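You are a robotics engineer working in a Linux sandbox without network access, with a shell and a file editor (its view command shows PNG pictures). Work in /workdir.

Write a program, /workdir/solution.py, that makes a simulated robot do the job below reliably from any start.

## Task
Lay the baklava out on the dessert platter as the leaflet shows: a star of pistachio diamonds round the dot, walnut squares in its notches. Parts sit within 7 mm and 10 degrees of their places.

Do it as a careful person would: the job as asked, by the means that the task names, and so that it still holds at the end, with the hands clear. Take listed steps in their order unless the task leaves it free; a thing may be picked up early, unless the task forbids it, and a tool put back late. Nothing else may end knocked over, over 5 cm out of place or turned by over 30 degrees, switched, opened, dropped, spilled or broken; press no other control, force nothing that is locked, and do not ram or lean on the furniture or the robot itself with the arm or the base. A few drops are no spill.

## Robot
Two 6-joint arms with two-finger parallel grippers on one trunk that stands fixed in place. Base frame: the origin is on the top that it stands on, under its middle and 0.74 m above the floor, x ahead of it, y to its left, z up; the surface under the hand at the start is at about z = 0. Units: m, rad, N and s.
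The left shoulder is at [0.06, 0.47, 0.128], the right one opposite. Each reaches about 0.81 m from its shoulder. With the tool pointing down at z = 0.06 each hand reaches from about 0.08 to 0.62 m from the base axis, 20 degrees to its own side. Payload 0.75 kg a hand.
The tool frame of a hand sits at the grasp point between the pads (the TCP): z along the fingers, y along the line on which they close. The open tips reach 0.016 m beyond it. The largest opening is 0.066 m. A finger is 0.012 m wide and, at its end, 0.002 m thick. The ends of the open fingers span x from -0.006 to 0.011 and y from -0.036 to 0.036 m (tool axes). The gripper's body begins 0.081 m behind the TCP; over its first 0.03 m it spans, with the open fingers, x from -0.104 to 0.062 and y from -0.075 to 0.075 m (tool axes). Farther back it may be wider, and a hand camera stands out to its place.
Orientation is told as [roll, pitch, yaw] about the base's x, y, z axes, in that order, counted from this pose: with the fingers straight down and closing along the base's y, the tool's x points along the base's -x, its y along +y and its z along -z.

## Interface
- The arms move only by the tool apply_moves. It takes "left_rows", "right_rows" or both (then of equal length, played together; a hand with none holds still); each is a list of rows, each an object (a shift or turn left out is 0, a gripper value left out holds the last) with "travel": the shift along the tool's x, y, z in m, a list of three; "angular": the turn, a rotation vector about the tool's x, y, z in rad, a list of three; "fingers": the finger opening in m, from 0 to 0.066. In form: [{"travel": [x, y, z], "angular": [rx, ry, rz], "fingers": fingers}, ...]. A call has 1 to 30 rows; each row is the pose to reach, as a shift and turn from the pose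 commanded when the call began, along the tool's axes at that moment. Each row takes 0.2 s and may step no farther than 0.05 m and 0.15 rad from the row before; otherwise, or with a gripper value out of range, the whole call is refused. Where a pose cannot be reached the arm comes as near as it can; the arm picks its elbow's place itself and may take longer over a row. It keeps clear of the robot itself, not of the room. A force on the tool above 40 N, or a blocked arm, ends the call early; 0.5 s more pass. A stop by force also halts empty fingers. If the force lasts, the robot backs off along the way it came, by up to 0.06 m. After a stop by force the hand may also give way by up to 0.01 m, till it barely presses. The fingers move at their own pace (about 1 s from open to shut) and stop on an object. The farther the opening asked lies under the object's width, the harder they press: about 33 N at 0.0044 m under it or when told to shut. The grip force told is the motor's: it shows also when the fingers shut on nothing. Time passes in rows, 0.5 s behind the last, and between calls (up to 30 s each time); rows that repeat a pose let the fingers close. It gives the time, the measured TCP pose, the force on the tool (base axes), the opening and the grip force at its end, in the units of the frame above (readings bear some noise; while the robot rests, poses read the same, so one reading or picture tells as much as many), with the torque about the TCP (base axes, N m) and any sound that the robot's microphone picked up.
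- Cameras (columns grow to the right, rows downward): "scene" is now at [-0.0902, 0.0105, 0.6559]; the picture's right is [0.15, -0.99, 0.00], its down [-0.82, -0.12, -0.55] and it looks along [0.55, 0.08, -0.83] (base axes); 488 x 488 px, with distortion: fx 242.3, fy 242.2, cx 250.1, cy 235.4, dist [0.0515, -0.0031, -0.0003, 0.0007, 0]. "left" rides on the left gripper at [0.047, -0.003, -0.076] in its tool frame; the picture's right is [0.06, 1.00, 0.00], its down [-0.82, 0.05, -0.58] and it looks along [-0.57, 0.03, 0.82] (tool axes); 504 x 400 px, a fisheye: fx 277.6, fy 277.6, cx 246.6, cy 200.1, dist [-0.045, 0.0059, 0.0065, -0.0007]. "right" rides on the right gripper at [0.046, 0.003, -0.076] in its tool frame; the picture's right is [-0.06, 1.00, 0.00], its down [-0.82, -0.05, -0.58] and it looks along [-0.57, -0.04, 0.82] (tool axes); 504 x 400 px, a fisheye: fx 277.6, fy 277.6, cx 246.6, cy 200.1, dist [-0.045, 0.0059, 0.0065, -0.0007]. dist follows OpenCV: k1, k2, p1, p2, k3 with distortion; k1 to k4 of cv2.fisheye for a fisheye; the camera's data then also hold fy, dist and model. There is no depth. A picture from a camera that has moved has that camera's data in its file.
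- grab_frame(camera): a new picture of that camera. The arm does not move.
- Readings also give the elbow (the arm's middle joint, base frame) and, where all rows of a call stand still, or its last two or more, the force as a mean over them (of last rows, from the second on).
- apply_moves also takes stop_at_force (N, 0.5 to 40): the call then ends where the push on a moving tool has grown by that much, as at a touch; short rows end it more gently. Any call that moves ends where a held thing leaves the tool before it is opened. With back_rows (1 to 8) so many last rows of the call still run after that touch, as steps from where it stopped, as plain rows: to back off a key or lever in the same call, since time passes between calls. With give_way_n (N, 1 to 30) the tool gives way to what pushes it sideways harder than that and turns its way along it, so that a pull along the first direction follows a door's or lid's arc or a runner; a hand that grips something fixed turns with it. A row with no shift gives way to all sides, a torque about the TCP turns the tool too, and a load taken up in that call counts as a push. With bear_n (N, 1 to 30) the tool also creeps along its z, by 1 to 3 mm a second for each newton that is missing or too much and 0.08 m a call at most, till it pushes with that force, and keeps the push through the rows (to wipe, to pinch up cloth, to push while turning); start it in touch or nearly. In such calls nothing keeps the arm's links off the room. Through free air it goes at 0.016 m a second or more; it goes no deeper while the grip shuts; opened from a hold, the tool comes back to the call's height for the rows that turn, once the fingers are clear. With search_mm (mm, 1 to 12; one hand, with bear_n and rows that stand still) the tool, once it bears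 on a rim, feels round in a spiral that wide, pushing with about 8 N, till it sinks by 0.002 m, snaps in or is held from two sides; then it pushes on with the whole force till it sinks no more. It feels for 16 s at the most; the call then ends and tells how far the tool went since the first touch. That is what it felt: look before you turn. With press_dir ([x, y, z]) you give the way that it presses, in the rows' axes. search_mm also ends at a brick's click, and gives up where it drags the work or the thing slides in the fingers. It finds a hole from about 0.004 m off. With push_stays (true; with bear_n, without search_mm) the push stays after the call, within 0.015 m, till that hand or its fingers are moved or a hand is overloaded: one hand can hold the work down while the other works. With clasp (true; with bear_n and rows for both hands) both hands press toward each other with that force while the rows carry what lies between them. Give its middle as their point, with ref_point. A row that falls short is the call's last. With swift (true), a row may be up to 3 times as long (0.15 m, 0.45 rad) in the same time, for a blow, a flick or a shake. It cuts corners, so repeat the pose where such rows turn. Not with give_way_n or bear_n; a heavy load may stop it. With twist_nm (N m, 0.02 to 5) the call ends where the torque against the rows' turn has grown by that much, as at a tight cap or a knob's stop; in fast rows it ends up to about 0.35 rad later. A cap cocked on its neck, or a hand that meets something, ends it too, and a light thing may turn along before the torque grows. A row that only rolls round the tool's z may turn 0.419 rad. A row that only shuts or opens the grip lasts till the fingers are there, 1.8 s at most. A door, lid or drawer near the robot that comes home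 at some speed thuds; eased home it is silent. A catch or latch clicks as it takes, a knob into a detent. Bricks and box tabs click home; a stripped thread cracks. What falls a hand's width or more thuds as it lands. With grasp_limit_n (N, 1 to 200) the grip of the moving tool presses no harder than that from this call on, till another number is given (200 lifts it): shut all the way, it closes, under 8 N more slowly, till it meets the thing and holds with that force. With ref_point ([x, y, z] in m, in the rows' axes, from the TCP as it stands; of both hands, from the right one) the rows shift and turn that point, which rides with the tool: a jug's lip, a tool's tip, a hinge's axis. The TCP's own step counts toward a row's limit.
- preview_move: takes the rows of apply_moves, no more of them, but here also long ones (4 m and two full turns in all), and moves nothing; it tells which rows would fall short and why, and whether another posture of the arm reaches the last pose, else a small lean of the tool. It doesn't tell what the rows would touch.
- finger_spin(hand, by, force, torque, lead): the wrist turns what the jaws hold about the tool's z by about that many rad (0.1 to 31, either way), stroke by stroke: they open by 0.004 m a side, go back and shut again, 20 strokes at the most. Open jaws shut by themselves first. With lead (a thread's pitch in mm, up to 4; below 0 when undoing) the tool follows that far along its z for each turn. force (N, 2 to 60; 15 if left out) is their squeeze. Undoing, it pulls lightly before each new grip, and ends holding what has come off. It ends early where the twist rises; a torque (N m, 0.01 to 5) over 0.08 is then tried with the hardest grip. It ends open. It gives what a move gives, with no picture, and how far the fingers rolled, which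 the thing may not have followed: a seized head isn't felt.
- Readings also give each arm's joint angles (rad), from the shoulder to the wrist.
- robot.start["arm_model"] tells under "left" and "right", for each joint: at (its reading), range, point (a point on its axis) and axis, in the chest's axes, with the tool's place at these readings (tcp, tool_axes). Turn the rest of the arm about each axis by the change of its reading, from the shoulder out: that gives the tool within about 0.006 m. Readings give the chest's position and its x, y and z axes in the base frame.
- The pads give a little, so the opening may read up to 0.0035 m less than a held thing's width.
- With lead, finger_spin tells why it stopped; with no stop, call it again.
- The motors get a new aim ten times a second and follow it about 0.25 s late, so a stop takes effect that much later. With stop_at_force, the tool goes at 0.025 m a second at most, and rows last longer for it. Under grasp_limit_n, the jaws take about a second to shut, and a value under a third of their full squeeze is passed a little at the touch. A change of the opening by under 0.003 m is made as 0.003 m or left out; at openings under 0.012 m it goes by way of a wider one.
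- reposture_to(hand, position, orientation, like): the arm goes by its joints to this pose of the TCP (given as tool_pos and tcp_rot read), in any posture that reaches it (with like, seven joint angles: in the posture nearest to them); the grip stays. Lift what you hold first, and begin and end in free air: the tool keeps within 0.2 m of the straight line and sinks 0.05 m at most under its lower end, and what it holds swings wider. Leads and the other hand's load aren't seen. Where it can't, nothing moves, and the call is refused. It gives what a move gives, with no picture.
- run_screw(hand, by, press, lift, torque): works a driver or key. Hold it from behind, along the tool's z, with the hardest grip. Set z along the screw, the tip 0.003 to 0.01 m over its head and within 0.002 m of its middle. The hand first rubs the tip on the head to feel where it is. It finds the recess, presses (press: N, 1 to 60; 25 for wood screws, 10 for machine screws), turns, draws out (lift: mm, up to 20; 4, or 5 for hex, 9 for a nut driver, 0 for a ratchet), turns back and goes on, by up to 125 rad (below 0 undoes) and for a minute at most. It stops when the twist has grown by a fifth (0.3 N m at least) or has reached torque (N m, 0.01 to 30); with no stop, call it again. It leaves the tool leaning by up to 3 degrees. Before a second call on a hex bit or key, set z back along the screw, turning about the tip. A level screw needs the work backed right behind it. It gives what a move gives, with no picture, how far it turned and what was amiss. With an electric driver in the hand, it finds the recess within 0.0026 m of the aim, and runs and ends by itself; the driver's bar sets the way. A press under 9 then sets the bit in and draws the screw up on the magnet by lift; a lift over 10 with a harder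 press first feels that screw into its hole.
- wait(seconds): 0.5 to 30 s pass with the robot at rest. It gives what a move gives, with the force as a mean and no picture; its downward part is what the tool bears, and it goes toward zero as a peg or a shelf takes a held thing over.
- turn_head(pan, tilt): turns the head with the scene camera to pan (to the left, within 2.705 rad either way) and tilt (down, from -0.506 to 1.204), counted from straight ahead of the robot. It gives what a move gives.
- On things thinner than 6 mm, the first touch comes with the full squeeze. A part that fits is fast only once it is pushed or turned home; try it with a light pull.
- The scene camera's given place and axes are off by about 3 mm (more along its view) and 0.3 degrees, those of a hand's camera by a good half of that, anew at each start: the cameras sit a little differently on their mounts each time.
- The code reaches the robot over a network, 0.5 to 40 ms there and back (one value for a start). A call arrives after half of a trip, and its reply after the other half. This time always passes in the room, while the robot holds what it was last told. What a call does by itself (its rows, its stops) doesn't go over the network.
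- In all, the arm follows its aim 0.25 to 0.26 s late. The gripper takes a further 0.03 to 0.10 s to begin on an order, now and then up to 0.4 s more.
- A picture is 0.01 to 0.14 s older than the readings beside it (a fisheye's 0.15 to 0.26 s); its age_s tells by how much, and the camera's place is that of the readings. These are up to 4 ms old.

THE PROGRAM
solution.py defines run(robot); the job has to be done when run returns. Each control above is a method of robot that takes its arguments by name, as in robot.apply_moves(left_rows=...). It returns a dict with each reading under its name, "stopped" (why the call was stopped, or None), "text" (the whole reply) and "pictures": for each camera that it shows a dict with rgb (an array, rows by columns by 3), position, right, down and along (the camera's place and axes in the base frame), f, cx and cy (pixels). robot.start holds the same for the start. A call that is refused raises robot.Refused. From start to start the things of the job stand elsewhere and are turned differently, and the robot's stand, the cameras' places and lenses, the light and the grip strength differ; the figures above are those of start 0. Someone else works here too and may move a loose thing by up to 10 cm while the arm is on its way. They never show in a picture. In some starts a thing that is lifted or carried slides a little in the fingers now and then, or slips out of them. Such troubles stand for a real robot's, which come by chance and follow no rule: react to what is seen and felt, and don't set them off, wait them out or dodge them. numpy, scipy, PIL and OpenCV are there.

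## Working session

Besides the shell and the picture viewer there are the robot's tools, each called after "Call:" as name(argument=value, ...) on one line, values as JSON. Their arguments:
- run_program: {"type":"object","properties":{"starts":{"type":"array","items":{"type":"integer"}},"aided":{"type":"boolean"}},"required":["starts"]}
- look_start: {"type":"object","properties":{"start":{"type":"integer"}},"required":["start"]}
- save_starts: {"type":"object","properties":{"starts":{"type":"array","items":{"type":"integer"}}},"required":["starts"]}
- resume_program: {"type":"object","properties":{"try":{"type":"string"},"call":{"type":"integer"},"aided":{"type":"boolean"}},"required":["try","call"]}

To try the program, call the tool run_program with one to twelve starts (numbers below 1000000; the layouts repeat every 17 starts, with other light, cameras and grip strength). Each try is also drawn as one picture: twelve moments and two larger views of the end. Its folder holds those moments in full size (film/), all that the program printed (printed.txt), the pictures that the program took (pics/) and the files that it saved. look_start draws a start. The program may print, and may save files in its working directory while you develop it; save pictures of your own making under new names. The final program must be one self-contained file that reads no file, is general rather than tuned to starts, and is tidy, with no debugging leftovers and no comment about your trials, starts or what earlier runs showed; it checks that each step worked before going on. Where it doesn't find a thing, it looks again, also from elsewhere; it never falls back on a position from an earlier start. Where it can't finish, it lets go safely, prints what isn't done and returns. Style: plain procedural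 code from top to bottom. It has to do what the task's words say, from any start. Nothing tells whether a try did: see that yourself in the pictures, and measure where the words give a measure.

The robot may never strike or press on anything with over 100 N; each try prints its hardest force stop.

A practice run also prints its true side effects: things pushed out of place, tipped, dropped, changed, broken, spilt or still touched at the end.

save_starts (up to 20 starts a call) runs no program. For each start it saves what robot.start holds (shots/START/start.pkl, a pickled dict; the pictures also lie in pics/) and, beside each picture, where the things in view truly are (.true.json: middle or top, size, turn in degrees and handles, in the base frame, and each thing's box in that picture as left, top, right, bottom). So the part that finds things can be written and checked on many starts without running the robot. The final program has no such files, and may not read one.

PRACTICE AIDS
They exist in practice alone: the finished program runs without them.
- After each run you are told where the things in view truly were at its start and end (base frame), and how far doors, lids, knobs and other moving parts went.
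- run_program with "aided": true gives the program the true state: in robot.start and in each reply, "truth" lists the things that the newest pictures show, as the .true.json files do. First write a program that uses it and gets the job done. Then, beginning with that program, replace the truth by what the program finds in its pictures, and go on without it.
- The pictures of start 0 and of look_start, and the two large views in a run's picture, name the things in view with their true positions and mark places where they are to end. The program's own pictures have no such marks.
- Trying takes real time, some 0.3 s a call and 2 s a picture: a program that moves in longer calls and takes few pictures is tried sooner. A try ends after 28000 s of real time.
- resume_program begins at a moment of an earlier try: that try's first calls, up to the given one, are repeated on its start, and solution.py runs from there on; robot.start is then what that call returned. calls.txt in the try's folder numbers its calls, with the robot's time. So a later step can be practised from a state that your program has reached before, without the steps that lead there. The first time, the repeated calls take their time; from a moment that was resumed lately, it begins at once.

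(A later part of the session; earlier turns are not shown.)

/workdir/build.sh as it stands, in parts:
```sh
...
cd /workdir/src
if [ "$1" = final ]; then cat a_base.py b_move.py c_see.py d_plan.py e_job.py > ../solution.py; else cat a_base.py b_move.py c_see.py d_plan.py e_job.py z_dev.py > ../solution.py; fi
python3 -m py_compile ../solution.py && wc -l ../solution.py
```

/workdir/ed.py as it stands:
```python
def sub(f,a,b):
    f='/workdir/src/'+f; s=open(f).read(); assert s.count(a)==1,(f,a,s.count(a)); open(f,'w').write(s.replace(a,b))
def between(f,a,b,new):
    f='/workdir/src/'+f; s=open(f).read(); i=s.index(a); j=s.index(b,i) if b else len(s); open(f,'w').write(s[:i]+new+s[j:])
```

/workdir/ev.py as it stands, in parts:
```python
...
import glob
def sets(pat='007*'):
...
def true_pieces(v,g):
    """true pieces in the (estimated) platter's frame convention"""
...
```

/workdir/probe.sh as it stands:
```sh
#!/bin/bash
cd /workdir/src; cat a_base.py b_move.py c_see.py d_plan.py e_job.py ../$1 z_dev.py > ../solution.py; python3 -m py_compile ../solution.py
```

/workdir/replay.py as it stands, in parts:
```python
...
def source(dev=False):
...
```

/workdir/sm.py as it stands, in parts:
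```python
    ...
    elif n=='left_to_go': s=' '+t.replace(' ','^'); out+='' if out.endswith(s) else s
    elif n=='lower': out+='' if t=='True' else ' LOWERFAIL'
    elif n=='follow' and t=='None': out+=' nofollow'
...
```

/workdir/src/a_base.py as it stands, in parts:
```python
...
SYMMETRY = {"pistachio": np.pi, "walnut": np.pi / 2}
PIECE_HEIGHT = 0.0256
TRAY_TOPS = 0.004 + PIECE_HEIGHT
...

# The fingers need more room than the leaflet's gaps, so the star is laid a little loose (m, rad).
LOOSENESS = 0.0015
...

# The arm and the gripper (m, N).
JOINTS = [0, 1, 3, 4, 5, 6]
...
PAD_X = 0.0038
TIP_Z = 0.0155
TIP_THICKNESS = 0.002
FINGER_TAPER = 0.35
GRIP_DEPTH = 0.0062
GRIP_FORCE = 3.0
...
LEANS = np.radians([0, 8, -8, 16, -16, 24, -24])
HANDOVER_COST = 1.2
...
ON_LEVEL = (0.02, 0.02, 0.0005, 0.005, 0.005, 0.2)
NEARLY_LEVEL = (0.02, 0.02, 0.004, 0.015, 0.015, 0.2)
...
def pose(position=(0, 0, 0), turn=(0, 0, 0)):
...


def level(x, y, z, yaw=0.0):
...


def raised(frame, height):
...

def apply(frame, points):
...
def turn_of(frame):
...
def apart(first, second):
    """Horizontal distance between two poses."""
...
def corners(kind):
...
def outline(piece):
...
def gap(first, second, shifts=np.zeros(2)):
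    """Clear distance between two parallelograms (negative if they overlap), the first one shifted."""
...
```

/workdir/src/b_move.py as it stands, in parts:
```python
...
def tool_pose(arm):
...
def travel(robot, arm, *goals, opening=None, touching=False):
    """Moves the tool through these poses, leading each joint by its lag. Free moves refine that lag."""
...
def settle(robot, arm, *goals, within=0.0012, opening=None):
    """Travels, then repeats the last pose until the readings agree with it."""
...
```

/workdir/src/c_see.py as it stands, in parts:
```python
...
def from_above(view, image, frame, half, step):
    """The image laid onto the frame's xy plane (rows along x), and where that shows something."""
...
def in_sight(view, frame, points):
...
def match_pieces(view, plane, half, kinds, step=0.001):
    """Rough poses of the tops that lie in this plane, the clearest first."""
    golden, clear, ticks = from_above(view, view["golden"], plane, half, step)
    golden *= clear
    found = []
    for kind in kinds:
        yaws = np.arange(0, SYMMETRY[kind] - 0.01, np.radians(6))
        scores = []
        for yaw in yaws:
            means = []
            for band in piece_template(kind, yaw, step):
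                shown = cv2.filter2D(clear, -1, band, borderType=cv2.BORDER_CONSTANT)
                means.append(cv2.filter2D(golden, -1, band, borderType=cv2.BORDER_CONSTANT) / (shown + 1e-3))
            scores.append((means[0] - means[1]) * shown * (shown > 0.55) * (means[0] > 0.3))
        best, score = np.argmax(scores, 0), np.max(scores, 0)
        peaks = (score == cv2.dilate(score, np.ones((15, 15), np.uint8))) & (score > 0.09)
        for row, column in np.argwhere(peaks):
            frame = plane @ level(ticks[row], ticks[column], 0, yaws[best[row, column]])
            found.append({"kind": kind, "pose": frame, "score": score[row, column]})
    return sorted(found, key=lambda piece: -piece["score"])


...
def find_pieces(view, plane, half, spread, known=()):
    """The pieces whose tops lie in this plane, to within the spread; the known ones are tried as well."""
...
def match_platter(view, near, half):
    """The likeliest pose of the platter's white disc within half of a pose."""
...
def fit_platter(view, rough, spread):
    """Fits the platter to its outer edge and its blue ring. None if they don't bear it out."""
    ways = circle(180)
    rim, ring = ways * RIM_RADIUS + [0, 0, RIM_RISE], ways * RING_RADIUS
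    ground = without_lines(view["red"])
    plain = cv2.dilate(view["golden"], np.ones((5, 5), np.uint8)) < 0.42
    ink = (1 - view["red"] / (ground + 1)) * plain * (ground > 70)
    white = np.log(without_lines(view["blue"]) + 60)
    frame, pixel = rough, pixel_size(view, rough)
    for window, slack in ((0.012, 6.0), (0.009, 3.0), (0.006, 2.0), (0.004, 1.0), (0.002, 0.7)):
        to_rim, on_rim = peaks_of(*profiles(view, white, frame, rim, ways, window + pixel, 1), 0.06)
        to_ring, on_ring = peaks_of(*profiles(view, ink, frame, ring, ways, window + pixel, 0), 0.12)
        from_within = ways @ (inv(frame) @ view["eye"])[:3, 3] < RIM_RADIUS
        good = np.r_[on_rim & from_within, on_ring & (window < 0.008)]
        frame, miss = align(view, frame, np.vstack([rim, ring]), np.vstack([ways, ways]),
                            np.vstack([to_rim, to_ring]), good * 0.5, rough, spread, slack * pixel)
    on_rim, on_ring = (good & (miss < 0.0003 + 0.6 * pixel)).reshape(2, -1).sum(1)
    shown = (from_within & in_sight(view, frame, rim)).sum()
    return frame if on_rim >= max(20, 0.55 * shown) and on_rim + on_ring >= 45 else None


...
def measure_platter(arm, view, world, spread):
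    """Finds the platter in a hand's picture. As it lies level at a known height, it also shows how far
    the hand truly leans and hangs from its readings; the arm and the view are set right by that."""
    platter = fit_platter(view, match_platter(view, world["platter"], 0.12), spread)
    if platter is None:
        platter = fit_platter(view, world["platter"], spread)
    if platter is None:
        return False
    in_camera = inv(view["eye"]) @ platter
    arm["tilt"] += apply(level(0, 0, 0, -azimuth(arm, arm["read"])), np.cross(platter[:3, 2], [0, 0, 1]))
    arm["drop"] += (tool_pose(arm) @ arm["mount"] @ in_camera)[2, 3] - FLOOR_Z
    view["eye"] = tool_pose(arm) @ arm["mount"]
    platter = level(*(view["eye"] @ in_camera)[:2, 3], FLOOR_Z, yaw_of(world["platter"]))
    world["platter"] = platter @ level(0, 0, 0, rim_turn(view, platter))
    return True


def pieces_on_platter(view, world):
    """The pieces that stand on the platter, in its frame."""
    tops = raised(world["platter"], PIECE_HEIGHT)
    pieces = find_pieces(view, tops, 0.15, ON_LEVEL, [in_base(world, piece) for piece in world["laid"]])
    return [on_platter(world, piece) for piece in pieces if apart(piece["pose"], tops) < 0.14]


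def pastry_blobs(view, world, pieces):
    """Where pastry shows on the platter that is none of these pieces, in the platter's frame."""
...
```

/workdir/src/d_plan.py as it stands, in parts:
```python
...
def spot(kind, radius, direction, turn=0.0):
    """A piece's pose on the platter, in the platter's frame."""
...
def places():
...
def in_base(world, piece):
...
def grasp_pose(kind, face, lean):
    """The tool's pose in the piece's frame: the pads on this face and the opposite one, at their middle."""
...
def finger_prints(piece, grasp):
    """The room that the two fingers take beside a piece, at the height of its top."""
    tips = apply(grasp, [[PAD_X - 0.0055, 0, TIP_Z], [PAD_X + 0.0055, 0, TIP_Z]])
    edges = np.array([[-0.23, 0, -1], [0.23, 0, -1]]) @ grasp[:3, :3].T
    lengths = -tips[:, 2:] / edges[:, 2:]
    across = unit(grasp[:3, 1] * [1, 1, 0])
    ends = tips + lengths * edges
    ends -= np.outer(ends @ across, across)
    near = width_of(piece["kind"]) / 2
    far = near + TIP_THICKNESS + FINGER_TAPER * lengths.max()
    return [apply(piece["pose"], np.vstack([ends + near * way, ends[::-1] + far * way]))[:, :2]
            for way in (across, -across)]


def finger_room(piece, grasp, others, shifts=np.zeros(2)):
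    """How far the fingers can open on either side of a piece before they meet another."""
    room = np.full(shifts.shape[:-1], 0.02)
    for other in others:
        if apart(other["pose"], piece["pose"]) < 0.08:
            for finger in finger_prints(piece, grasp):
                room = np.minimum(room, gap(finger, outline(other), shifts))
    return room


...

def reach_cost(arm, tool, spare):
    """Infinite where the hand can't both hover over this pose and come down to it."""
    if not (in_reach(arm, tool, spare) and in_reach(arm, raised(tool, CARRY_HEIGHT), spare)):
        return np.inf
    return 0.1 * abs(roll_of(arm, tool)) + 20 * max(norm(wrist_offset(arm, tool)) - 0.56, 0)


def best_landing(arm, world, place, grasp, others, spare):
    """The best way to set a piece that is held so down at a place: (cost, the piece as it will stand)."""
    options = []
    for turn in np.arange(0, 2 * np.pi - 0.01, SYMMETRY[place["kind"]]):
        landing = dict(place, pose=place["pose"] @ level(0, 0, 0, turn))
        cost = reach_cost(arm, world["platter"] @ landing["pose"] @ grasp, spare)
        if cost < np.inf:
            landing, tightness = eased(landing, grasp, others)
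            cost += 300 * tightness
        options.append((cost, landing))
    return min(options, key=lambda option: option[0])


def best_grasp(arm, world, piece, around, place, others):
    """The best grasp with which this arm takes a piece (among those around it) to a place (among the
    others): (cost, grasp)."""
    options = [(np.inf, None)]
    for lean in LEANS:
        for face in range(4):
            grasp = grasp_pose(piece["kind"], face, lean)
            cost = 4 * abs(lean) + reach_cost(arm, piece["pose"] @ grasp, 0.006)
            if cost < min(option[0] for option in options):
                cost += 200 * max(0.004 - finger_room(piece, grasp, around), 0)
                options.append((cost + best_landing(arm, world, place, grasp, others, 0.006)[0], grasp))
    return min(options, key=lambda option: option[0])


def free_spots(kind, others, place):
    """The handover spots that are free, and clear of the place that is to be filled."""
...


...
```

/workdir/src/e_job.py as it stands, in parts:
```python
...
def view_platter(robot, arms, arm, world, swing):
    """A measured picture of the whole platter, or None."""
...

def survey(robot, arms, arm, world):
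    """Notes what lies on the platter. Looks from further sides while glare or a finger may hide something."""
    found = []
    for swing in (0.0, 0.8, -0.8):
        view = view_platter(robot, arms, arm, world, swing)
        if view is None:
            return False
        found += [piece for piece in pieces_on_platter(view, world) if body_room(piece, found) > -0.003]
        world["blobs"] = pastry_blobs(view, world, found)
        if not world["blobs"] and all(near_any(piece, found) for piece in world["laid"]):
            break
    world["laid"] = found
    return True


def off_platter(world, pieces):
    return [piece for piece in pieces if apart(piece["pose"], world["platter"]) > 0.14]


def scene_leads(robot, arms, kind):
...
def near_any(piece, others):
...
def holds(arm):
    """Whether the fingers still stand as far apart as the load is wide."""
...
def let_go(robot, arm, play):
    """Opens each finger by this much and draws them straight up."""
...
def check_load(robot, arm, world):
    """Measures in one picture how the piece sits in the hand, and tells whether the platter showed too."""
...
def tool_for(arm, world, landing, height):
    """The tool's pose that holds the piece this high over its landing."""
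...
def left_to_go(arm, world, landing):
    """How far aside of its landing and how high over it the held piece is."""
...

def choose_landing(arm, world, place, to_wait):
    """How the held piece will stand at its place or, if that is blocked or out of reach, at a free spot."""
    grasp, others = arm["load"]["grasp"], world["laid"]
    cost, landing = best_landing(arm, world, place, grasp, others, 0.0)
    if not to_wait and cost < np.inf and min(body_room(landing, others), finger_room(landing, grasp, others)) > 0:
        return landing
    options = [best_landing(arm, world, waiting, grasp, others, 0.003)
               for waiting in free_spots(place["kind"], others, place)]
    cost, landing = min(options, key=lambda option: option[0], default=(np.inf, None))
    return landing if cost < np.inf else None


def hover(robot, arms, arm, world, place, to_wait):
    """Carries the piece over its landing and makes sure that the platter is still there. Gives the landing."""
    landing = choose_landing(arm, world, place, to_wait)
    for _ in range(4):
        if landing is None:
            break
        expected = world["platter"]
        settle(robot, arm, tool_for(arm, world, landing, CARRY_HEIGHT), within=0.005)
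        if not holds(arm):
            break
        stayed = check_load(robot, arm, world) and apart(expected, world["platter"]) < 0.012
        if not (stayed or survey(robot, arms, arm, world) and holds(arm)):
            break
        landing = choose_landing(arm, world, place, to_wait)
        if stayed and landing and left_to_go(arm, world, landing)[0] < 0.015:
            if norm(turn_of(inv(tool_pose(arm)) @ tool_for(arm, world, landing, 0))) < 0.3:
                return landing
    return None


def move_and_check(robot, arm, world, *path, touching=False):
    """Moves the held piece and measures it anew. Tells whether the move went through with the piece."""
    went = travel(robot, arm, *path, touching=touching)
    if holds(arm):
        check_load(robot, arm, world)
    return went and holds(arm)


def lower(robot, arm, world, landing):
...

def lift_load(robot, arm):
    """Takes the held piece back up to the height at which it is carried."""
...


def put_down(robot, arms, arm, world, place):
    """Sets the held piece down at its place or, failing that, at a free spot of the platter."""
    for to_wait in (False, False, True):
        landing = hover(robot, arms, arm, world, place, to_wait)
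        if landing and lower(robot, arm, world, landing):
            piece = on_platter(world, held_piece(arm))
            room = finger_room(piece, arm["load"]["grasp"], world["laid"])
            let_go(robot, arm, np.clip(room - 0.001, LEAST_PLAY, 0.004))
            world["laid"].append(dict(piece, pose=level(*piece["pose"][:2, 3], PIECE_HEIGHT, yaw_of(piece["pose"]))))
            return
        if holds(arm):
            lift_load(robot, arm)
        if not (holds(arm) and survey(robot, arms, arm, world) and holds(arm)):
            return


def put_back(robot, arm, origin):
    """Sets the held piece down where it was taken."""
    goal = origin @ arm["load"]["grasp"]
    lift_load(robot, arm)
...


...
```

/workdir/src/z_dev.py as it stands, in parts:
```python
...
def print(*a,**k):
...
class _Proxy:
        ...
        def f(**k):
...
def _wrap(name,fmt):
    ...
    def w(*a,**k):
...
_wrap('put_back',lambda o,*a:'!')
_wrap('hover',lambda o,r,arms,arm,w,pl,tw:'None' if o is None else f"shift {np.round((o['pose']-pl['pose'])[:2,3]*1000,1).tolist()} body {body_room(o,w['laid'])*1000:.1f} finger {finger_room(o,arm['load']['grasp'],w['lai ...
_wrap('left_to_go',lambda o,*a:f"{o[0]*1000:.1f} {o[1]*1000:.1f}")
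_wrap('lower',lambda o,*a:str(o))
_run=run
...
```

```bash
cd /workdir && python3 - <<'E'
from ed import *
sub('c_see.py','''    """Fits the platter to its outer edge and its blue ring. None if they don't bear it out."""''','''    """Fits the platter to its outer edge and its blue ring: (how many points bear that out, pose)."""''')
sub('c_see.py','''    return frame if on_rim >= max(20, 0.55 * shown) and on_rim + on_ring >= 45 else None''','''    return (on_rim + on_ring) * (on_rim >= max(18, 0.6 * shown)), frame''')
sub('c_see.py','''    platter = fit_platter(view, match_platter(view, world["platter"], 0.12), spread)
    if platter is None:
        platter = fit_platter(view, world["platter"], spread)
    if platter is None:
        return False
''','''    seeds = world["platter"], match_platter(view, world["platter"], 0.12)
    support, platter = max((fit_platter(view, seed, spread) for seed in seeds), key=lambda fit: fit[0])
    if support < 45:
        return False
''')
E
cat > e5.py <<'E'
from ev import *
import collections
V=[v for v in sets('00[78]*') if v['arm']['opening']>0.06 and v['arm']['read'][2,3]>0.14][::3]
for name,a,b in (('golden','XX','XX'),('mix','from_above(view, view["golden"], plane, half, step)','from_above(view, view["golden"] * view["red"] / (cv2.dilate(view["red"], np.ones((7, 7), np.uint8)) + 1), plane, half, step)')):
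    exec(source().replace(a,b))
    n=collections.Counter()
    for v in V:
        if v['ok']:
            T=true_pieces(v,globals())
            if not T: continue
            T=[dict(t,pose=v['platter']@t['pose']) for t in T if norm(t['pose'][:2,3])<0.125 and t['foot']<0.0095 and t['tilt']<3]
            F=[f for f in find_pieces(v['view'],raised(v['platter'],PIECE_HEIGHT),0.15,ON_LEVEL) if apart(f['pose'],v['platter'])<0.125]; tag='platter'; tol=0.004
        else:
            c=apply(tool_pose(v['arm'])@v['arm']['mount'],(0,0,0))+0.29*(tool_pose(v['arm'])[:3,:3]@[-np.sin(.3),0,np.cos(.3)]); tg=level(*c[:2],TRAY_TOPS)
            T=[dict(kind=t['name'].split()[0],pose=level(*t['centre'])) for t in v['truth'] or [] if 'baklava' in t['name'] and t['tilt']<3]
            F=find_pieces(v['view'],tg,0.17,NEARLY_LEVEL); tag='tray'; tol=0.025
            n['tray false']+=sum(not any(f['kind']==t['kind'] and apart(f['pose'],t['pose'])<tol for t in T) for f in F)
            T=[t for t in T if apart(t['pose'],tg)<0.11]
        for t in T: n[tag+' '+t['kind'][0]+(' hit' if any(f['kind']==t['kind'] and apart(f['pose'],t['pose'])<tol for f in F) else ' miss')]+=1
        if tag=='platter': n['platter false']+=sum(not any(f['kind']==t['kind'] and apart(f['pose'],t['pose'])<tol for t in T) for f in F)
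    print(name,len(V),sorted(n.items()))
E
time python3 e5.py
```

```text
golden 116 [('platter false', 9), ('platter p hit', 348), ('platter p miss', 14), ('platter w hit', 62), ('platter w miss', 5), ('tray false', 16), ('tray p hit', 49), ('tray w hit', 15)]
mix 116 [('platter false', 7), ('platter p hit', 349), ('platter p miss', 13), ('platter w hit', 63), ('platter w miss', 4), ('tray false', 15), ('tray p hit', 49), ('tray w hit', 15)]
real	4m8.720s
user	4m3.812s
sys	0m2.375s
```

```bash
cd /workdir && rm -rf src_008 && cp -r src src_008 && python3 - <<'E'
from ed import *
between('a_base.py','# The fingers need more room','# The arm and the gripper','''# The star is laid a little wide, so that each piece finds room between its neighbours (share, m, rad).
LOOSENESS = 0.027
MOST_SHIFT = 0.004
BODY_ROOM = 0.0035
PLACE_TOLERANCE = (0.006, np.radians(8))

''')
between('a_base.py','GRIP_DEPTH =','LEANS =','''GRIP_DEPTH = 0.0056
GRIP_FORCE = 3.0
LEAST_PLAY = 0.0013
FINGER_SWING = 0.006
TIP_CLEARANCE = 0.0012
CARRY_HEIGHT = 0.042
LINE_UP_HEIGHT = 0.02
''')
sub('a_base.py','''TIP_THICKNESS = 0.002
''','''TIP_THICKNESS = 0.002
TIP_CORNERS = [(PAD_X - 0.0055, 0, TIP_Z), (PAD_X + 0.0055, 0, TIP_Z)]
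''')
sub('d_plan.py','apply(grasp, [[PAD_X - 0.0055, 0, TIP_Z], [PAD_X + 0.0055, 0, TIP_Z]])','apply(grasp, TIP_CORNERS)')
between('d_plan.py','def finger_room','def reach_cost','''def finger_room(piece, grasp, others):
    """How far the fingers can open on either side of a piece before they meet another."""
    return min((gap(finger, outline(other)) for finger in finger_prints(piece, grasp) for other in others),
               default=np.inf)


def body_room(piece, others, shifts=np.zeros(2)):
    room = np.full(shifts.shape[:-1], 0.02)
    for other in others:
        room = np.minimum(room, gap(outline(piece), outline(other), shifts))
    return room


def eased(place, others):
    """The place, shifted just enough to keep the piece clear of the others."""
    shifts = np.mgrid[-16:17, -16:17].reshape(2, -1).T * MOST_SHIFT / 16
    shifts = shifts[norm(shifts, axis=1) <= MOST_SHIFT]
    lack = np.maximum(BODY_ROOM - body_room(place, others, shifts), 0)
    cost = norm(shifts - LOOSENESS * place["pose"][:2, 3], axis=1) ** 2 + 8 * lack ** 2
    return dict(place, pose=pose((*shifts[cost.argmin()], 0)) @ place["pose"])


''')
between('d_plan.py','def best_landing','def free_spots','''def best_landing(arm, world, place, grasp, spare):
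    """The best way round to set a piece that is held so down at a place: (cost, the piece as it will stand)."""
    landings = [dict(place, pose=place["pose"] @ level(0, 0, 0, turn))
                for turn in np.arange(0, 2 * np.pi - 0.01, SYMMETRY[place["kind"]])]
    return cheapest((reach_cost(arm, world["platter"] @ landing["pose"] @ grasp, spare), landing)
                    for landing in landings)


def best_grasp(arm, world, piece, around, place):
    """The best grasp with which this arm takes a piece, from among those around it, to a place: (cost, grasp)."""
    options = []
    for lean in LEANS:
        for face in range(4):
            grasp = grasp_pose(piece["kind"], face, lean)
            cost = 4 * abs(lean) + reach_cost(arm, piece["pose"] @ grasp, 0.006)
            if cost < cheapest(options)[0]:
                cost += 200 * max(0.004 - finger_room(piece, grasp, around), 0)
                options.append((cost + best_landing(arm, world, place, grasp, 0.006)[0], grasp))
    return cheapest(options)


''')
sub('d_plan.py','def reach_cost','''def cheapest(options):
    """Of (cost, choice) pairs the one that costs least; (inf, None) if none can be done."""
    return min([(np.inf, None), *options], key=lambda option: option[0])


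def reach_cost''')
between('d_plan.py','    options = [(np.inf, None)]\n    for arm in arms:',None,'''    options = []
    for arm in arms:
        cost, grasp = best_grasp(arm, world, piece, around, place)
        options.append((cost - HANDOVER_COST, (arm, grasp, place)))
    beside = [in_base(world, other) for other in others]
    for giver, taker in (arms, arms[::-1]):
        for waiting in free_spots(piece["kind"], others, place):
            if cheapest(options)[0] > 0 and body_room(in_base(world, waiting), [piece]) > 0:
                cost, grasp = best_grasp(giver, world, piece, around, waiting)
                if cost < cheapest(options)[0]:
                    cost += best_grasp(taker, world, in_base(world, waiting), beside, place)[0]
                    options.append((cost, (giver, grasp, waiting)))
    return cheapest(options)[1]


''')
sub('c_see.py','''    pieces = find_pieces(view, tops, 0.15, ON_LEVEL, [in_base(world, piece) for piece in world["laid"]])
''','''    pieces = find_pieces(view, tops, 0.15, ON_LEVEL, [in_base(world, piece) for piece in world["laid"] + places()])
''')
between('e_job.py','def survey','def off_platter','''def survey(robot, arms, arm, world):
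    """Notes what lies on the platter. Looks from further sides while glare or a finger may hide something."""
    found, hidden = [], world["laid"]
    for swing in (0.0, 0.8, -0.8):
        view = view_platter(robot, arms, arm, world, swing)
        if view is None:
            return False
        hidden = [piece for piece in hidden
                  if not in_sight(view, in_base(world, piece)["pose"], 0.8 * corners(piece["kind"])).all()]
        found += [piece for piece in pieces_on_platter(view, world) if body_room(piece, found) > -0.003]
        hidden = [piece for piece in hidden if body_room(piece, found) > -0.003]
        world["blobs"] = pastry_blobs(view, world, found + hidden)
        if not world["blobs"] and all(near_any(piece, found) for piece in world["laid"]):
            break
    world["laid"] = found + hidden
    return True


''')
between('e_job.py','def choose_landing','def lift_load','''def choose_landing(arm, world, place, to_wait):
    """How the held piece will stand at its place or, if that is blocked or out of reach, at a free spot."""
    grasp, others = arm["load"]["grasp"], world["laid"]
    landing = best_landing(arm, world, eased(place, others), grasp, 0.0)[1]
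    if landing and not to_wait and body_room(landing, others) > 0.0005:
        return landing
    return cheapest(best_landing(arm, world, eased(waiting, others), grasp, 0.003)
                    for waiting in free_spots(place["kind"], others, place))[1]


def hover(robot, arms, arm, world, place, to_wait):
    """Carries the piece over its landing and makes sure that the platter is still there. Gives the landing."""
    landing = choose_landing(arm, world, place, to_wait)
    for _ in range(5):
        if landing is None:
            break
        expected = world["platter"]
        settle(robot, arm, tool_for(arm, world, landing, CARRY_HEIGHT), within=0.005)
        if not holds(arm):
            break
        stayed = check_load(robot, arm, world) and apart(expected, world["platter"]) < 0.022
        if not (stayed or survey(robot, arms, arm, world) and holds(arm)):
            break
        landing = choose_landing(arm, world, place, to_wait)
        if stayed and landing and left_to_go(arm, world, landing)[0] < 0.008:
            if norm(turn_of(inv(tool_pose(arm)) @ tool_for(arm, world, landing, 0))) < 0.15:
                return landing
    return None


def move_and_check(robot, arm, world, *path, touching=False):
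    """Moves the held piece and measures it anew. Tells whether the move went through with the piece."""
    went = travel(robot, arm, *path, touching=touching)
    return went and holds(arm) and check_load(robot, arm, world)


def slip_in(robot, arm, world, landing):
    """Lines the piece up over its neighbours and lowers it a little way between them."""
    if not settle(robot, arm, tool_for(arm, world, landing, PIECE_HEIGHT + 0.007), within=0.002):
        return False
    if not (holds(arm) and move_and_check(robot, arm, world, tool_for(arm, world, landing, LINE_UP_HEIGHT))):
        return False
    return left_to_go(arm, world, landing)[1] < PIECE_HEIGHT - 0.002


def lower_to_floor(robot, arm, world, landing):
    """Sets the piece straight down, and again if it comes to stand aside. Tells whether it stands there."""
    path = []
    for attempt in range(3):
        if not move_and_check(robot, arm, world, *path, tool_for(arm, world, landing, -0.001), touching=True):
            return False
        above = left_to_go(arm, world, landing)[1]
        if above > 0.002 and not move_and_check(robot, arm, world, raised(tool_pose(arm), -above), touching=True):
            return False
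        aside, above = left_to_go(arm, world, landing)
        if aside < 0.0016 + 0.0006 * attempt and above < 0.003 + 0.001 * attempt:
            return True
        path = [raised(tool_pose(arm), 0.01), tool_for(arm, world, landing, 0.01)]
    return False


def lower_to_tops(robot, arm, world, landing):
    """Lowers the piece till the fingertips are just over its neighbours' tops. Tells whether it hangs there."""
    for attempt in range(5):
        if not move_and_check(robot, arm, world, tool_for(arm, world, landing, release_height(arm))):
            return False
        aside, above = left_to_go(arm, world, landing)
        if aside < 0.0013 + 0.0003 * attempt and -0.0007 < above - release_height(arm) < 0.001 + 0.0004 * attempt:
            return True
    return False


def release_height(arm):
    return TIP_CLEARANCE - apply(arm["load"]["grasp"], TIP_CORNERS)[:, 2].min()


''')
between('e_job.py','def put_down','def put_back','''def put_down(robot, arms, arm, world, place):
    """Sets the held piece down at its place or, failing that, at a free spot of the platter.

    The fingers swing out as they open, so they stay out of gaps in which they would strike a neighbour."""
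    for to_wait in (False, False, True):
        landing = hover(robot, arms, arm, world, place, to_wait)
        if landing and slip_in(robot, arm, world, landing):
            room = finger_room(landing, arm["load"]["grasp"], world["laid"]) - FINGER_SWING
            if (lower_to_floor if room > LEAST_PLAY else lower_to_tops)(robot, arm, world, landing):
                let_go(robot, arm, np.clip(room, LEAST_PLAY, 0.004))
                world["laid"].append(landing)
                return
        if holds(arm):
            lift_load(robot, arm)
        if not (holds(arm) and survey(robot, arms, arm, world) and holds(arm)):
            return


''')
sub('z_dev.py',"_wrap('lower',lambda o,*a:str(o))","for _n in ('slip_in','lower_to_floor','lower_to_tops'): _wrap(_n,lambda o,*a:str(o))\n_wrap('let_go',lambda o,*a:'.')")
sub('z_dev.py',"finger {finger_room(o,arm['load']['grasp'],w['laid'])*1000:.1f}","finger {min(99,finger_room(o,arm['load']['grasp'],w['laid'])*1000):.0f}")
s=open('sm.py').read()
s=s.replace("elif n=='lower': out+='' if t=='True' else ' LOWERFAIL'","elif n in('slip_in','lower_to_floor','lower_to_tops'): out+='' if t=='True' else f' {n.upper()}_FAIL@{i}'")
open('sm.py','w').write(s)
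E
./build.sh; cat t6.py | head -40
```

```text
1292 ../solution.py
from views import *
import json,time
exec(source())
np.set_printoptions(precision=2,suppress=True,linewidth=220)
# dry plan over all layouts
for s in range(int(sys.argv[1]),17,2):
    rb=Fake(dict(start=pickle.load(open(f'shots/{s}/start.pkl','rb')),log=[])); T=json.load(open(f'shots/{s}/pics/000_scene.true.json'))['things']
    arms=[make_arm(rb,h) for h in ('left','right')]
    w={'platter':level(*T[0]['centre'][:2],FLOOR_Z,wrap(np.radians(T[0]['yaw']),np.pi/4)),'laid':[]}
    S={k:[{'kind':k,'pose':level(*t['centre'][:2],TRAY_TOPS,np.radians(t['yaw']+(45 if k=='walnut' else 0)))} for t in T if k in t['name']] for k in HALF_DIAGONALS}
    S['walnut'].append(S['walnut'][-1]); out=[]; t0=time.time(); worst=0; B=[]; F=[]
    globals()['find_supply']=lambda r,a,w,k:(S[k].pop(0),[])
    while open_places(w) and len(out)<30:
        piece,around,place=next_move(None,arms,w); plan=plan_move(arms,w,piece,around,place,w['laid'])
        if plan is None: out.append('NONE'); break
        arm,grasp,landing=plan; arm['load']=dict(kind=piece['kind'],grasp=grasp); l=choose_landing(arm,w,landing,False); B.append(body_room(l,w['laid'])); F.append(finger_room(l,grasp,w['laid'])); w['laid'].append(l)
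        worst=max(worst,apart(l['pose'],landing['pose']))
        out.append(f"{arm['name'][0]}{np.degrees(np.arcsin(grasp[2,0])):.0f}{'' if landing is place else '>'}"+(f"({F[-1]*1000:.1f})" if F[-1]<0.002 else ''))
    print(s,' '.join(out),'worst',round(worst*1000,1),'body',round(min(B)*1000,1),'finger',round(min(F)*1000,1),round(time.time()-t0,1))
```

```bash
cd /workdir && ls && wc -l src/*.py solution.py && cat src/a_base.py src/b_move.py
```

```text
Q.pkl
__pycache__
build.sh
d1.py
d2.py
d3.py
d4.py
d5.py
d6.py
d7.py
d8.py
d9.py
e1.py
e2.py
e3.py
e4.py
e5.py
ed.py
ev.py
geo.py
kin.py
leaf.py
lib0.py
m1.py
m2.py
m3.py
m4.py
m5.py
m6.py
m7.py
m8.py
mkset.py
mv.py
p1.py
p2.py
p3.py
p4.py
pics
probe.sh
replay.py
ringfit.py
runs
shots
show.py
sm.py
solution.py
src
src_007
src_008
start0
t1.py
t2.py
t3.py
t4.py
t5.py
t6.py
v
views.py
x1.py
x2.py
x3.py
   150 src/a_base.py
   217 src/b_move.py
   343 src/c_see.py
   138 src/d_plan.py
   379 src/e_job.py
    65 src/z_dev.py
  1292 solution.py
  2584 total
"""Lays baklava out on the dessert platter: a star of eight pistachio diamonds round the dot and
eight walnut squares in its notches, in the order of the leaflet.

Poses are 4 x 4 matrices. A piece's frame sits in the middle of its top, with x along its long
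diagonal. The platter's frame sits on its dot, with x along a point of the star.
"""
import cv2
import numpy as np
from numpy.linalg import inv, norm
from scipy.ndimage import gaussian_filter1d, map_coordinates, minimum_filter1d, uniform_filter1d
from scipy.spatial.transform import Rotation

# The things (m).
HALF_DIAGONALS = {"pistachio": (0.0377, 0.0156), "walnut": (0.0297, 0.0297)}
SYMMETRY = {"pistachio": np.pi, "walnut": np.pi / 2}
PIECE_HEIGHT = 0.0256
TRAY_TOPS = 0.004 + PIECE_HEIGHT
FLOOR_Z = 0.008
RING_RADIUS = 0.115
RIM_RADIUS = 0.1492
RIM_RISE = 0.008

# The key pattern on the platter's rim: two of its waves (per turn), from 0.129 m outward, mm by mm.
RIM_WAVES = {56: np.array([1, 4, 8, 4, -3, 0, 4, 5, -1j, -4j, -5j, 2j, 3j, -2j, -13j, -4j]) / 20,
             32: np.array([1, 2, 4, 4, 3, 4, 7, 8, 8, 8, 6, 4, 3, 3, 2, 0]) / 20}
RIM_WAVES_TURN = np.radians(-0.6)

# The leaflet: kind, distance from the dot and directions (degrees) of each step's pieces.
STEPS = [("pistachio", 0.0427, (0, 90, 180, 270)),
         ("pistachio", 0.0427, (45, 135, 225, 315)),
         ("walnut", 0.0786, (22.5, 112.5, 202.5, 292.5)),
         ("walnut", 0.0786, (67.5, 157.5, 247.5, 337.5))]

# The star is laid a little wide, so that each piece finds room between its neighbours (share, m, rad).
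LOOSENESS = 0.027
MOST_SHIFT = 0.004
BODY_ROOM = 0.0035
PLACE_TOLERANCE = (0.006, np.radians(8))

# The arm and the gripper (m, N).
JOINTS = [0, 1, 3, 4, 5, 6]
TOOL_DOWN = np.diag([-1.0, 1.0, -1.0, 1.0])
WRIST_TO_TCP = 0.2
ARM_LENGTH = 0.606
FULL_OPENING = 0.066
PAD_X = 0.0038
TIP_Z = 0.0155
TIP_THICKNESS = 0.002
TIP_CORNERS = [(PAD_X - 0.0055, 0, TIP_Z), (PAD_X + 0.0055, 0, TIP_Z)]
FINGER_TAPER = 0.35
GRIP_DEPTH = 0.0056
GRIP_FORCE = 3.0
LEAST_PLAY = 0.0013
FINGER_SWING = 0.006
TIP_CLEARANCE = 0.0012
CARRY_HEIGHT = 0.042
LINE_UP_HEIGHT = 0.02
LEANS = np.radians([0, 8, -8, 16, -16, 24, -24])
HANDOVER_COST = 1.2

# How far a fitted pose may stray from the expected one, along and about x, y and z (m, rad).
UNKNOWN = (0.02, 0.02, 0.01, 0.05, 0.05, 0.2)
ON_LEVEL = (0.02, 0.02, 0.0005, 0.005, 0.005, 0.2)
NEARLY_LEVEL = (0.02, 0.02, 0.004, 0.015, 0.015, 0.2)
IN_HAND = (0.02, 0.02, 0.003, 0.03, 0.03, 0.1)


# ---------------------------------------------------------------- geometry

def pose(position=(0, 0, 0), turn=(0, 0, 0)):
    frame = np.eye(4)
    frame[:3, :3] = cv2.Rodrigues(np.array(turn, float))[0]
    frame[:3, 3] = position
    return frame


def level(x, y, z, yaw=0.0):
    return pose((x, y, z), (0, 0, yaw))


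def raised(frame, height):
    return pose((0, 0, height)) @ frame


def apply(frame, points):
    return np.asarray(points) @ frame[:3, :3].T + frame[:3, 3]


def turn_of(frame):
    return Rotation.from_matrix(frame[:3, :3]).as_rotvec()


def difference(goal, frame):
    """The shift and the turn from one pose to another."""
    return np.r_[goal[:3, 3] - frame[:3, 3], turn_of(goal @ inv(frame))]


def yaw_of(frame):
    return np.arctan2(frame[1, 0], frame[0, 0])


def apart(first, second):
    """Horizontal distance between two poses."""
    return norm(first[:2, 3] - second[:2, 3])


def wrap(angle, period=2 * np.pi):
    return (angle + period / 2) % period - period / 2


def unit(vectors):
    return vectors / norm(vectors, axis=-1, keepdims=True)


def circle(count):
    angles = np.arange(count) * 2 * np.pi / count
    return np.c_[np.cos(angles), np.sin(angles), np.zeros(count)]


def corners(kind):
    long, short = HALF_DIAGONALS[kind]
    return np.array([[long, 0, 0], [0, short, 0], [-long, 0, 0], [0, -short, 0]])


def face_normals(kind):
    long, short = HALF_DIAGONALS[kind]
    return unit(np.array([[short, long, 0], [-short, long, 0], [-short, -long, 0], [short, -long, 0]]))


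def width_of(kind):
    return 2 * face_normals(kind)[0] @ corners(kind)[0]


def outline(piece):
    return apply(piece["pose"], corners(piece["kind"]))[:, :2]


def gap(first, second, shifts=np.zeros(2)):
    """Clear distance between two parallelograms (negative if they overlap), the first one shifted."""
    sides = np.vstack([first - np.roll(first, 1, 0), second - np.roll(second, 1, 0)])
    axes = unit(sides[:, ::-1] * [1, -1]).T
    return ((second @ axes).min(0) - (first @ axes).max(0) - shifts @ axes).max(-1)


def turned_like(kind, frame, model):
    """Of the poses that leave a piece looking the same, the one that is turned most like the model."""
    yaw = yaw_of(inv(frame) @ model)
    return frame @ level(0, 0, 0, yaw - wrap(yaw, SYMMETRY[kind]))


# ---------------------------------------------------------------- arms

def make_arm(robot, name):
    """Everything that is known about one arm; the camera's mount, tilt and drop are refined later."""
    start = robot.start
    model = start["arm_model"][name]
    chest = np.array(start["chest position"])
    tool = pose(np.array(model["tcp"]) + chest)
    tool[:3, :3] = Rotation.from_matrix(np.array(model["tool_axes"]).T).as_matrix()
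    arm = {"name": name, "tool": tool,
           "at": np.array(model["at"])[JOINTS],
           "limits": np.array(model["range"])[JOINTS],
           "points": np.array(model["point"])[JOINTS] + chest,
           "axes": unit(np.array(model["axis"])[JOINTS]),
           "shoulder": np.array(model["point"][1]) + chest,
           "tilt": np.zeros(3), "drop": 0.0, "learnt": np.zeros((2, 6)),
           "parked": False, "load": None}
    note_readings(arm, start)
    arm["mount"] = inv(arm["read"]) @ camera_pose(start["pictures"][name])
    return arm


def forward(arm, q):
    """The tool's pose and the Jacobian at these joint angles."""
    frame, points, axes = np.eye(4), [], []
    for point, axis, angle in zip(arm["points"], arm["axes"], q - arm["at"]):
        points.append(apply(frame, point))
        axes.append(frame[:3, :3] @ axis)
        frame = frame @ pose(point, axis * angle) @ pose(-point)
    frame = frame @ arm["tool"]
    return frame, np.vstack([np.cross(axes, frame[:3, 3] - points).T, np.transpose(axes)])


def inverse(arm, goal, q):
    """The joint angles near q that give the tool this pose."""
    for _ in range(40):
        frame, jacobian = forward(arm, q)
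        miss = difference(goal, frame)
        if abs(miss).max() < 1e-6:
            break
        step = np.linalg.lstsq(jacobian, miss, rcond=1e-4)[0]
        q = q + step * min(1.0, 0.3 / abs(step).max())
    return np.r_[q[:5], wrap(q[5])]


def wrist_offset(arm, tool):
    return apply(tool, (0, 0, -WRIST_TO_TCP)) - arm["shoulder"]


def azimuth(arm, tool):
    offset = wrist_offset(arm, tool)
    return np.arctan2(offset[1], offset[0])


def roll_of(arm, tool):
    return wrap(yaw_of(tool @ TOOL_DOWN) - azimuth(arm, tool))


def corrected(arm, tool, sign):
    """From the motors' reading to the true pose (sign 1) or back (sign -1)."""
    tilt = apply(level(0, 0, 0, azimuth(arm, tool)), arm["tilt"])
    frame = pose(turn=sign * tilt) @ tool
    frame[:3, 3] = tool[:3, 3] - [0, 0, sign * arm["drop"]]
    return frame


def tool_pose(arm):
    return corrected(arm, arm["read"], 1)


def in_reach(arm, tool, spare=0.0):
    """Whether the elbow, the shoulder and the wrist allow this pose, with some length to spare."""
    tool = corrected(arm, tool, -1)
    offset = wrist_offset(arm, tool)
    length = norm(offset) + spare
    if not 0.18 < length < ARM_LENGTH - 0.007:
        return False
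    shoulder = np.arccos(offset[2] / length) - np.arccos(length / ARM_LENGTH)
    return shoulder < arm["limits"][1, 1] - 0.02 and abs(roll_of(arm, tool)) < 2.85 - 20 * spare


def note_readings(arm, reply):
    """Blends the read joint angles and the read pose, which err in different ways."""
    name = arm["name"]
    turn = Rotation.from_euler("xyz", reply[name + "_tcp_rot"]).as_rotvec()
    read = pose(reply[name + "_tool_pos"], turn) @ TOOL_DOWN
    q = np.array(reply[name + "_joint angles"])[JOINTS]
    frame, jacobian = forward(arm, q)
    weighted = jacobian.T * [12, 12, 12, 0.5, 0.5, 0.5]
    arm["q"] = q + np.linalg.solve(weighted @ jacobian + np.eye(6), weighted @ difference(read, frame))
    arm["read"] = forward(arm, arm["q"])[0]
    arm["opening"] = reply[name + "_width"]


def lag(arm, q, way):
    """How far from its command each joint comes to rest after turning up (1), down (-1) or not (0).

    Gravity and friction give two edges; between them a joint doesn't move."""
    extra = norm(wrist_offset(arm, forward(arm, q)[0])[:2]) - 0.45
    up = np.array([-4.3, 6 + 26 * extra, 4 + 7 * extra, -1.5, -2, -5.2]) / 1000 + arm["learnt"][0]
    down = np.array([4.3, 29 + 80 * extra, 18 + 12 * extra, 1.5, 2, 5.2]) / 1000 + arm["learnt"][1]
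    return (up + down) / 2 + way * (up - down) / 2


def set_aim(robot, arm, aim):
    """Goes to a pose by the joints, after which the commanded pose is known exactly."""
    orientation = Rotation.from_matrix((aim @ TOOL_DOWN)[:3, :3]).as_euler("xyz")
    like = np.insert(inverse(arm, aim, arm["q"]), 2, 0.0)
    reply = robot.reposture_to(hand=arm["name"], position=aim[:3, 3].tolist(),
                               orientation=orientation.tolist(), like=like.tolist())
    arm["aim"] = aim
    note_readings(arm, reply)


def recover(robot, arm):
    """After a move that ended early: rises into free air and takes up a known command again."""
    up = arm["read"][2, :3]
    rows = [{"travel": (up * height).tolist()} for height in (0.01, 0.03, 0.05)]
    note_readings(arm, robot.apply_moves(**{arm["name"] + "_rows": rows}))
    set_aim(robot, arm, forward(arm, np.clip(arm["q"] - lag(arm, arm["q"], 0), *arm["limits"].T))[0])


def play(robot, arm, commands, openings, **options):
    """Plays joint commands as rows. Tells whether the arm went through them all."""
    arm["parked"] = False
    for first in range(0, len(commands), 24):
        aims = [forward(arm, q)[0] for q in commands[first:first + 24]]
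        rows = []
        for aim, opening in zip(aims, openings[first:]):
            step = inv(arm["aim"]) @ aim
            rows.append({"travel": step[:3, 3].tolist(), "angular": turn_of(step).tolist()})
            if opening is not None:
                rows[-1]["fingers"] = float(opening)
        reply = robot.apply_moves(**{arm["name"] + "_rows": rows}, **options)
        arm["aim"] = aims[-1]
        note_readings(arm, reply)
        off = arm["q"] - commands[first + len(aims) - 1] - lag(arm, arm["q"], 0)
        if reply["stopped"] or abs(off).max() > 0.08:
            recover(robot, arm)
            return False
    return True


def straight_path(arm, q, goal):
    """Joint angles, one set a row, that ease the tool along a straight line to the goal."""
    q_goal = inverse(arm, goal, q)
    frames = [forward(arm, between)[0] for between in np.linspace(q, q_goal, 7)]
    length = norm(goal[:3, 3] - frames[0][:3, 3])
    turn = 6 * max(norm(turn_of(inv(first) @ second)) for first, second in zip(frames, frames[1:]))
    count, paces = int(np.sqrt(length / 0.004)), np.zeros(1)
    while paces.sum() < max(length / 0.032, turn / 0.125, abs(q_goal - q)[:3].max() / 0.12, 0.1):
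        count += 1
        paces = np.minimum(np.minimum(np.arange(count) + 1, count - np.arange(count)) / 3.5, 1)
    path = [q]
    for share in np.cumsum(paces) / paces.sum():
        between = q + share * (q_goal - q)
        frame = forward(arm, between)[0]
        frame[:3, 3] = (1 - share) * frames[0][:3, 3] + share * goal[:3, 3]
        path.append(inverse(arm, frame, between))


def travel(robot, arm, *goals, opening=None, touching=False):
    """Moves the tool through these poses, leading each joint by its lag. Free moves refine that lag."""
    if not all(in_reach(arm, goal) for goal in goals):
        return False
    q, commands = arm["q"], []
    for goal in goals:
        path = straight_path(arm, q, corrected(arm, goal, -1))
        ways = np.sign(np.diff(path, axis=0)) * (np.ptp(path, axis=0) > 0.001)
        commands += [at - lag(arm, at, way) for at, way in zip(path, [ways[0], *ways])]
        q = path[-1]
    commands.append(commands[-1])
    if not play(robot, arm, commands, [opening] * len(commands)):
        return False
    if not touching:
        change = np.clip(0.45 * (arm["q"] - q), -0.003, 0.003) * np.array([ways[-1] > 0, ways[-1] < 0])
        arm["learnt"] = np.clip(arm["learnt"] + change, -0.02, 0.02)
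    return True


def settle(robot, arm, *goals, within=0.0012, opening=None):
    """Travels, then repeats the last pose until the readings agree with it."""
    for _ in range(3):
        if not travel(robot, arm, *goals, opening=opening):
            return False
        if norm(difference(goals[-1], tool_pose(arm)) * [1, 1, 0.6, 0.03, 0.03, 0.03]) < within:
            break
        goals = goals[-1:]
    return True


def set_fingers(robot, arm, opening):
    """Takes the lead off the joints, so that they don't creep, and works the fingers gently."""
    rest = arm["q"] - lag(arm, arm["q"], 0)
    return play(robot, arm, [rest, rest, rest], [None, opening, opening], grasp_limit_n=GRIP_FORCE)


def rise(robot, arm, height):
    """Lifts the tool straight up, or as far as it reaches."""
    for part in (1.0, 0.75, 0.5, 0.25):
        goal = raised(tool_pose(arm), part * height)
        if in_reach(arm, goal):
            return travel(robot, arm, goal)
    return False


def park_pose(arm):
    return level(*(arm["shoulder"][:2] + [0.26, 0]), 0.22) @ TOOL_DOWN


def park(robot, arm):
    """Takes a hand out of the other one's way and out of the scene camera's view."""
    if not arm["parked"]:
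        arm["parked"] = travel(robot, arm, park_pose(arm))
```

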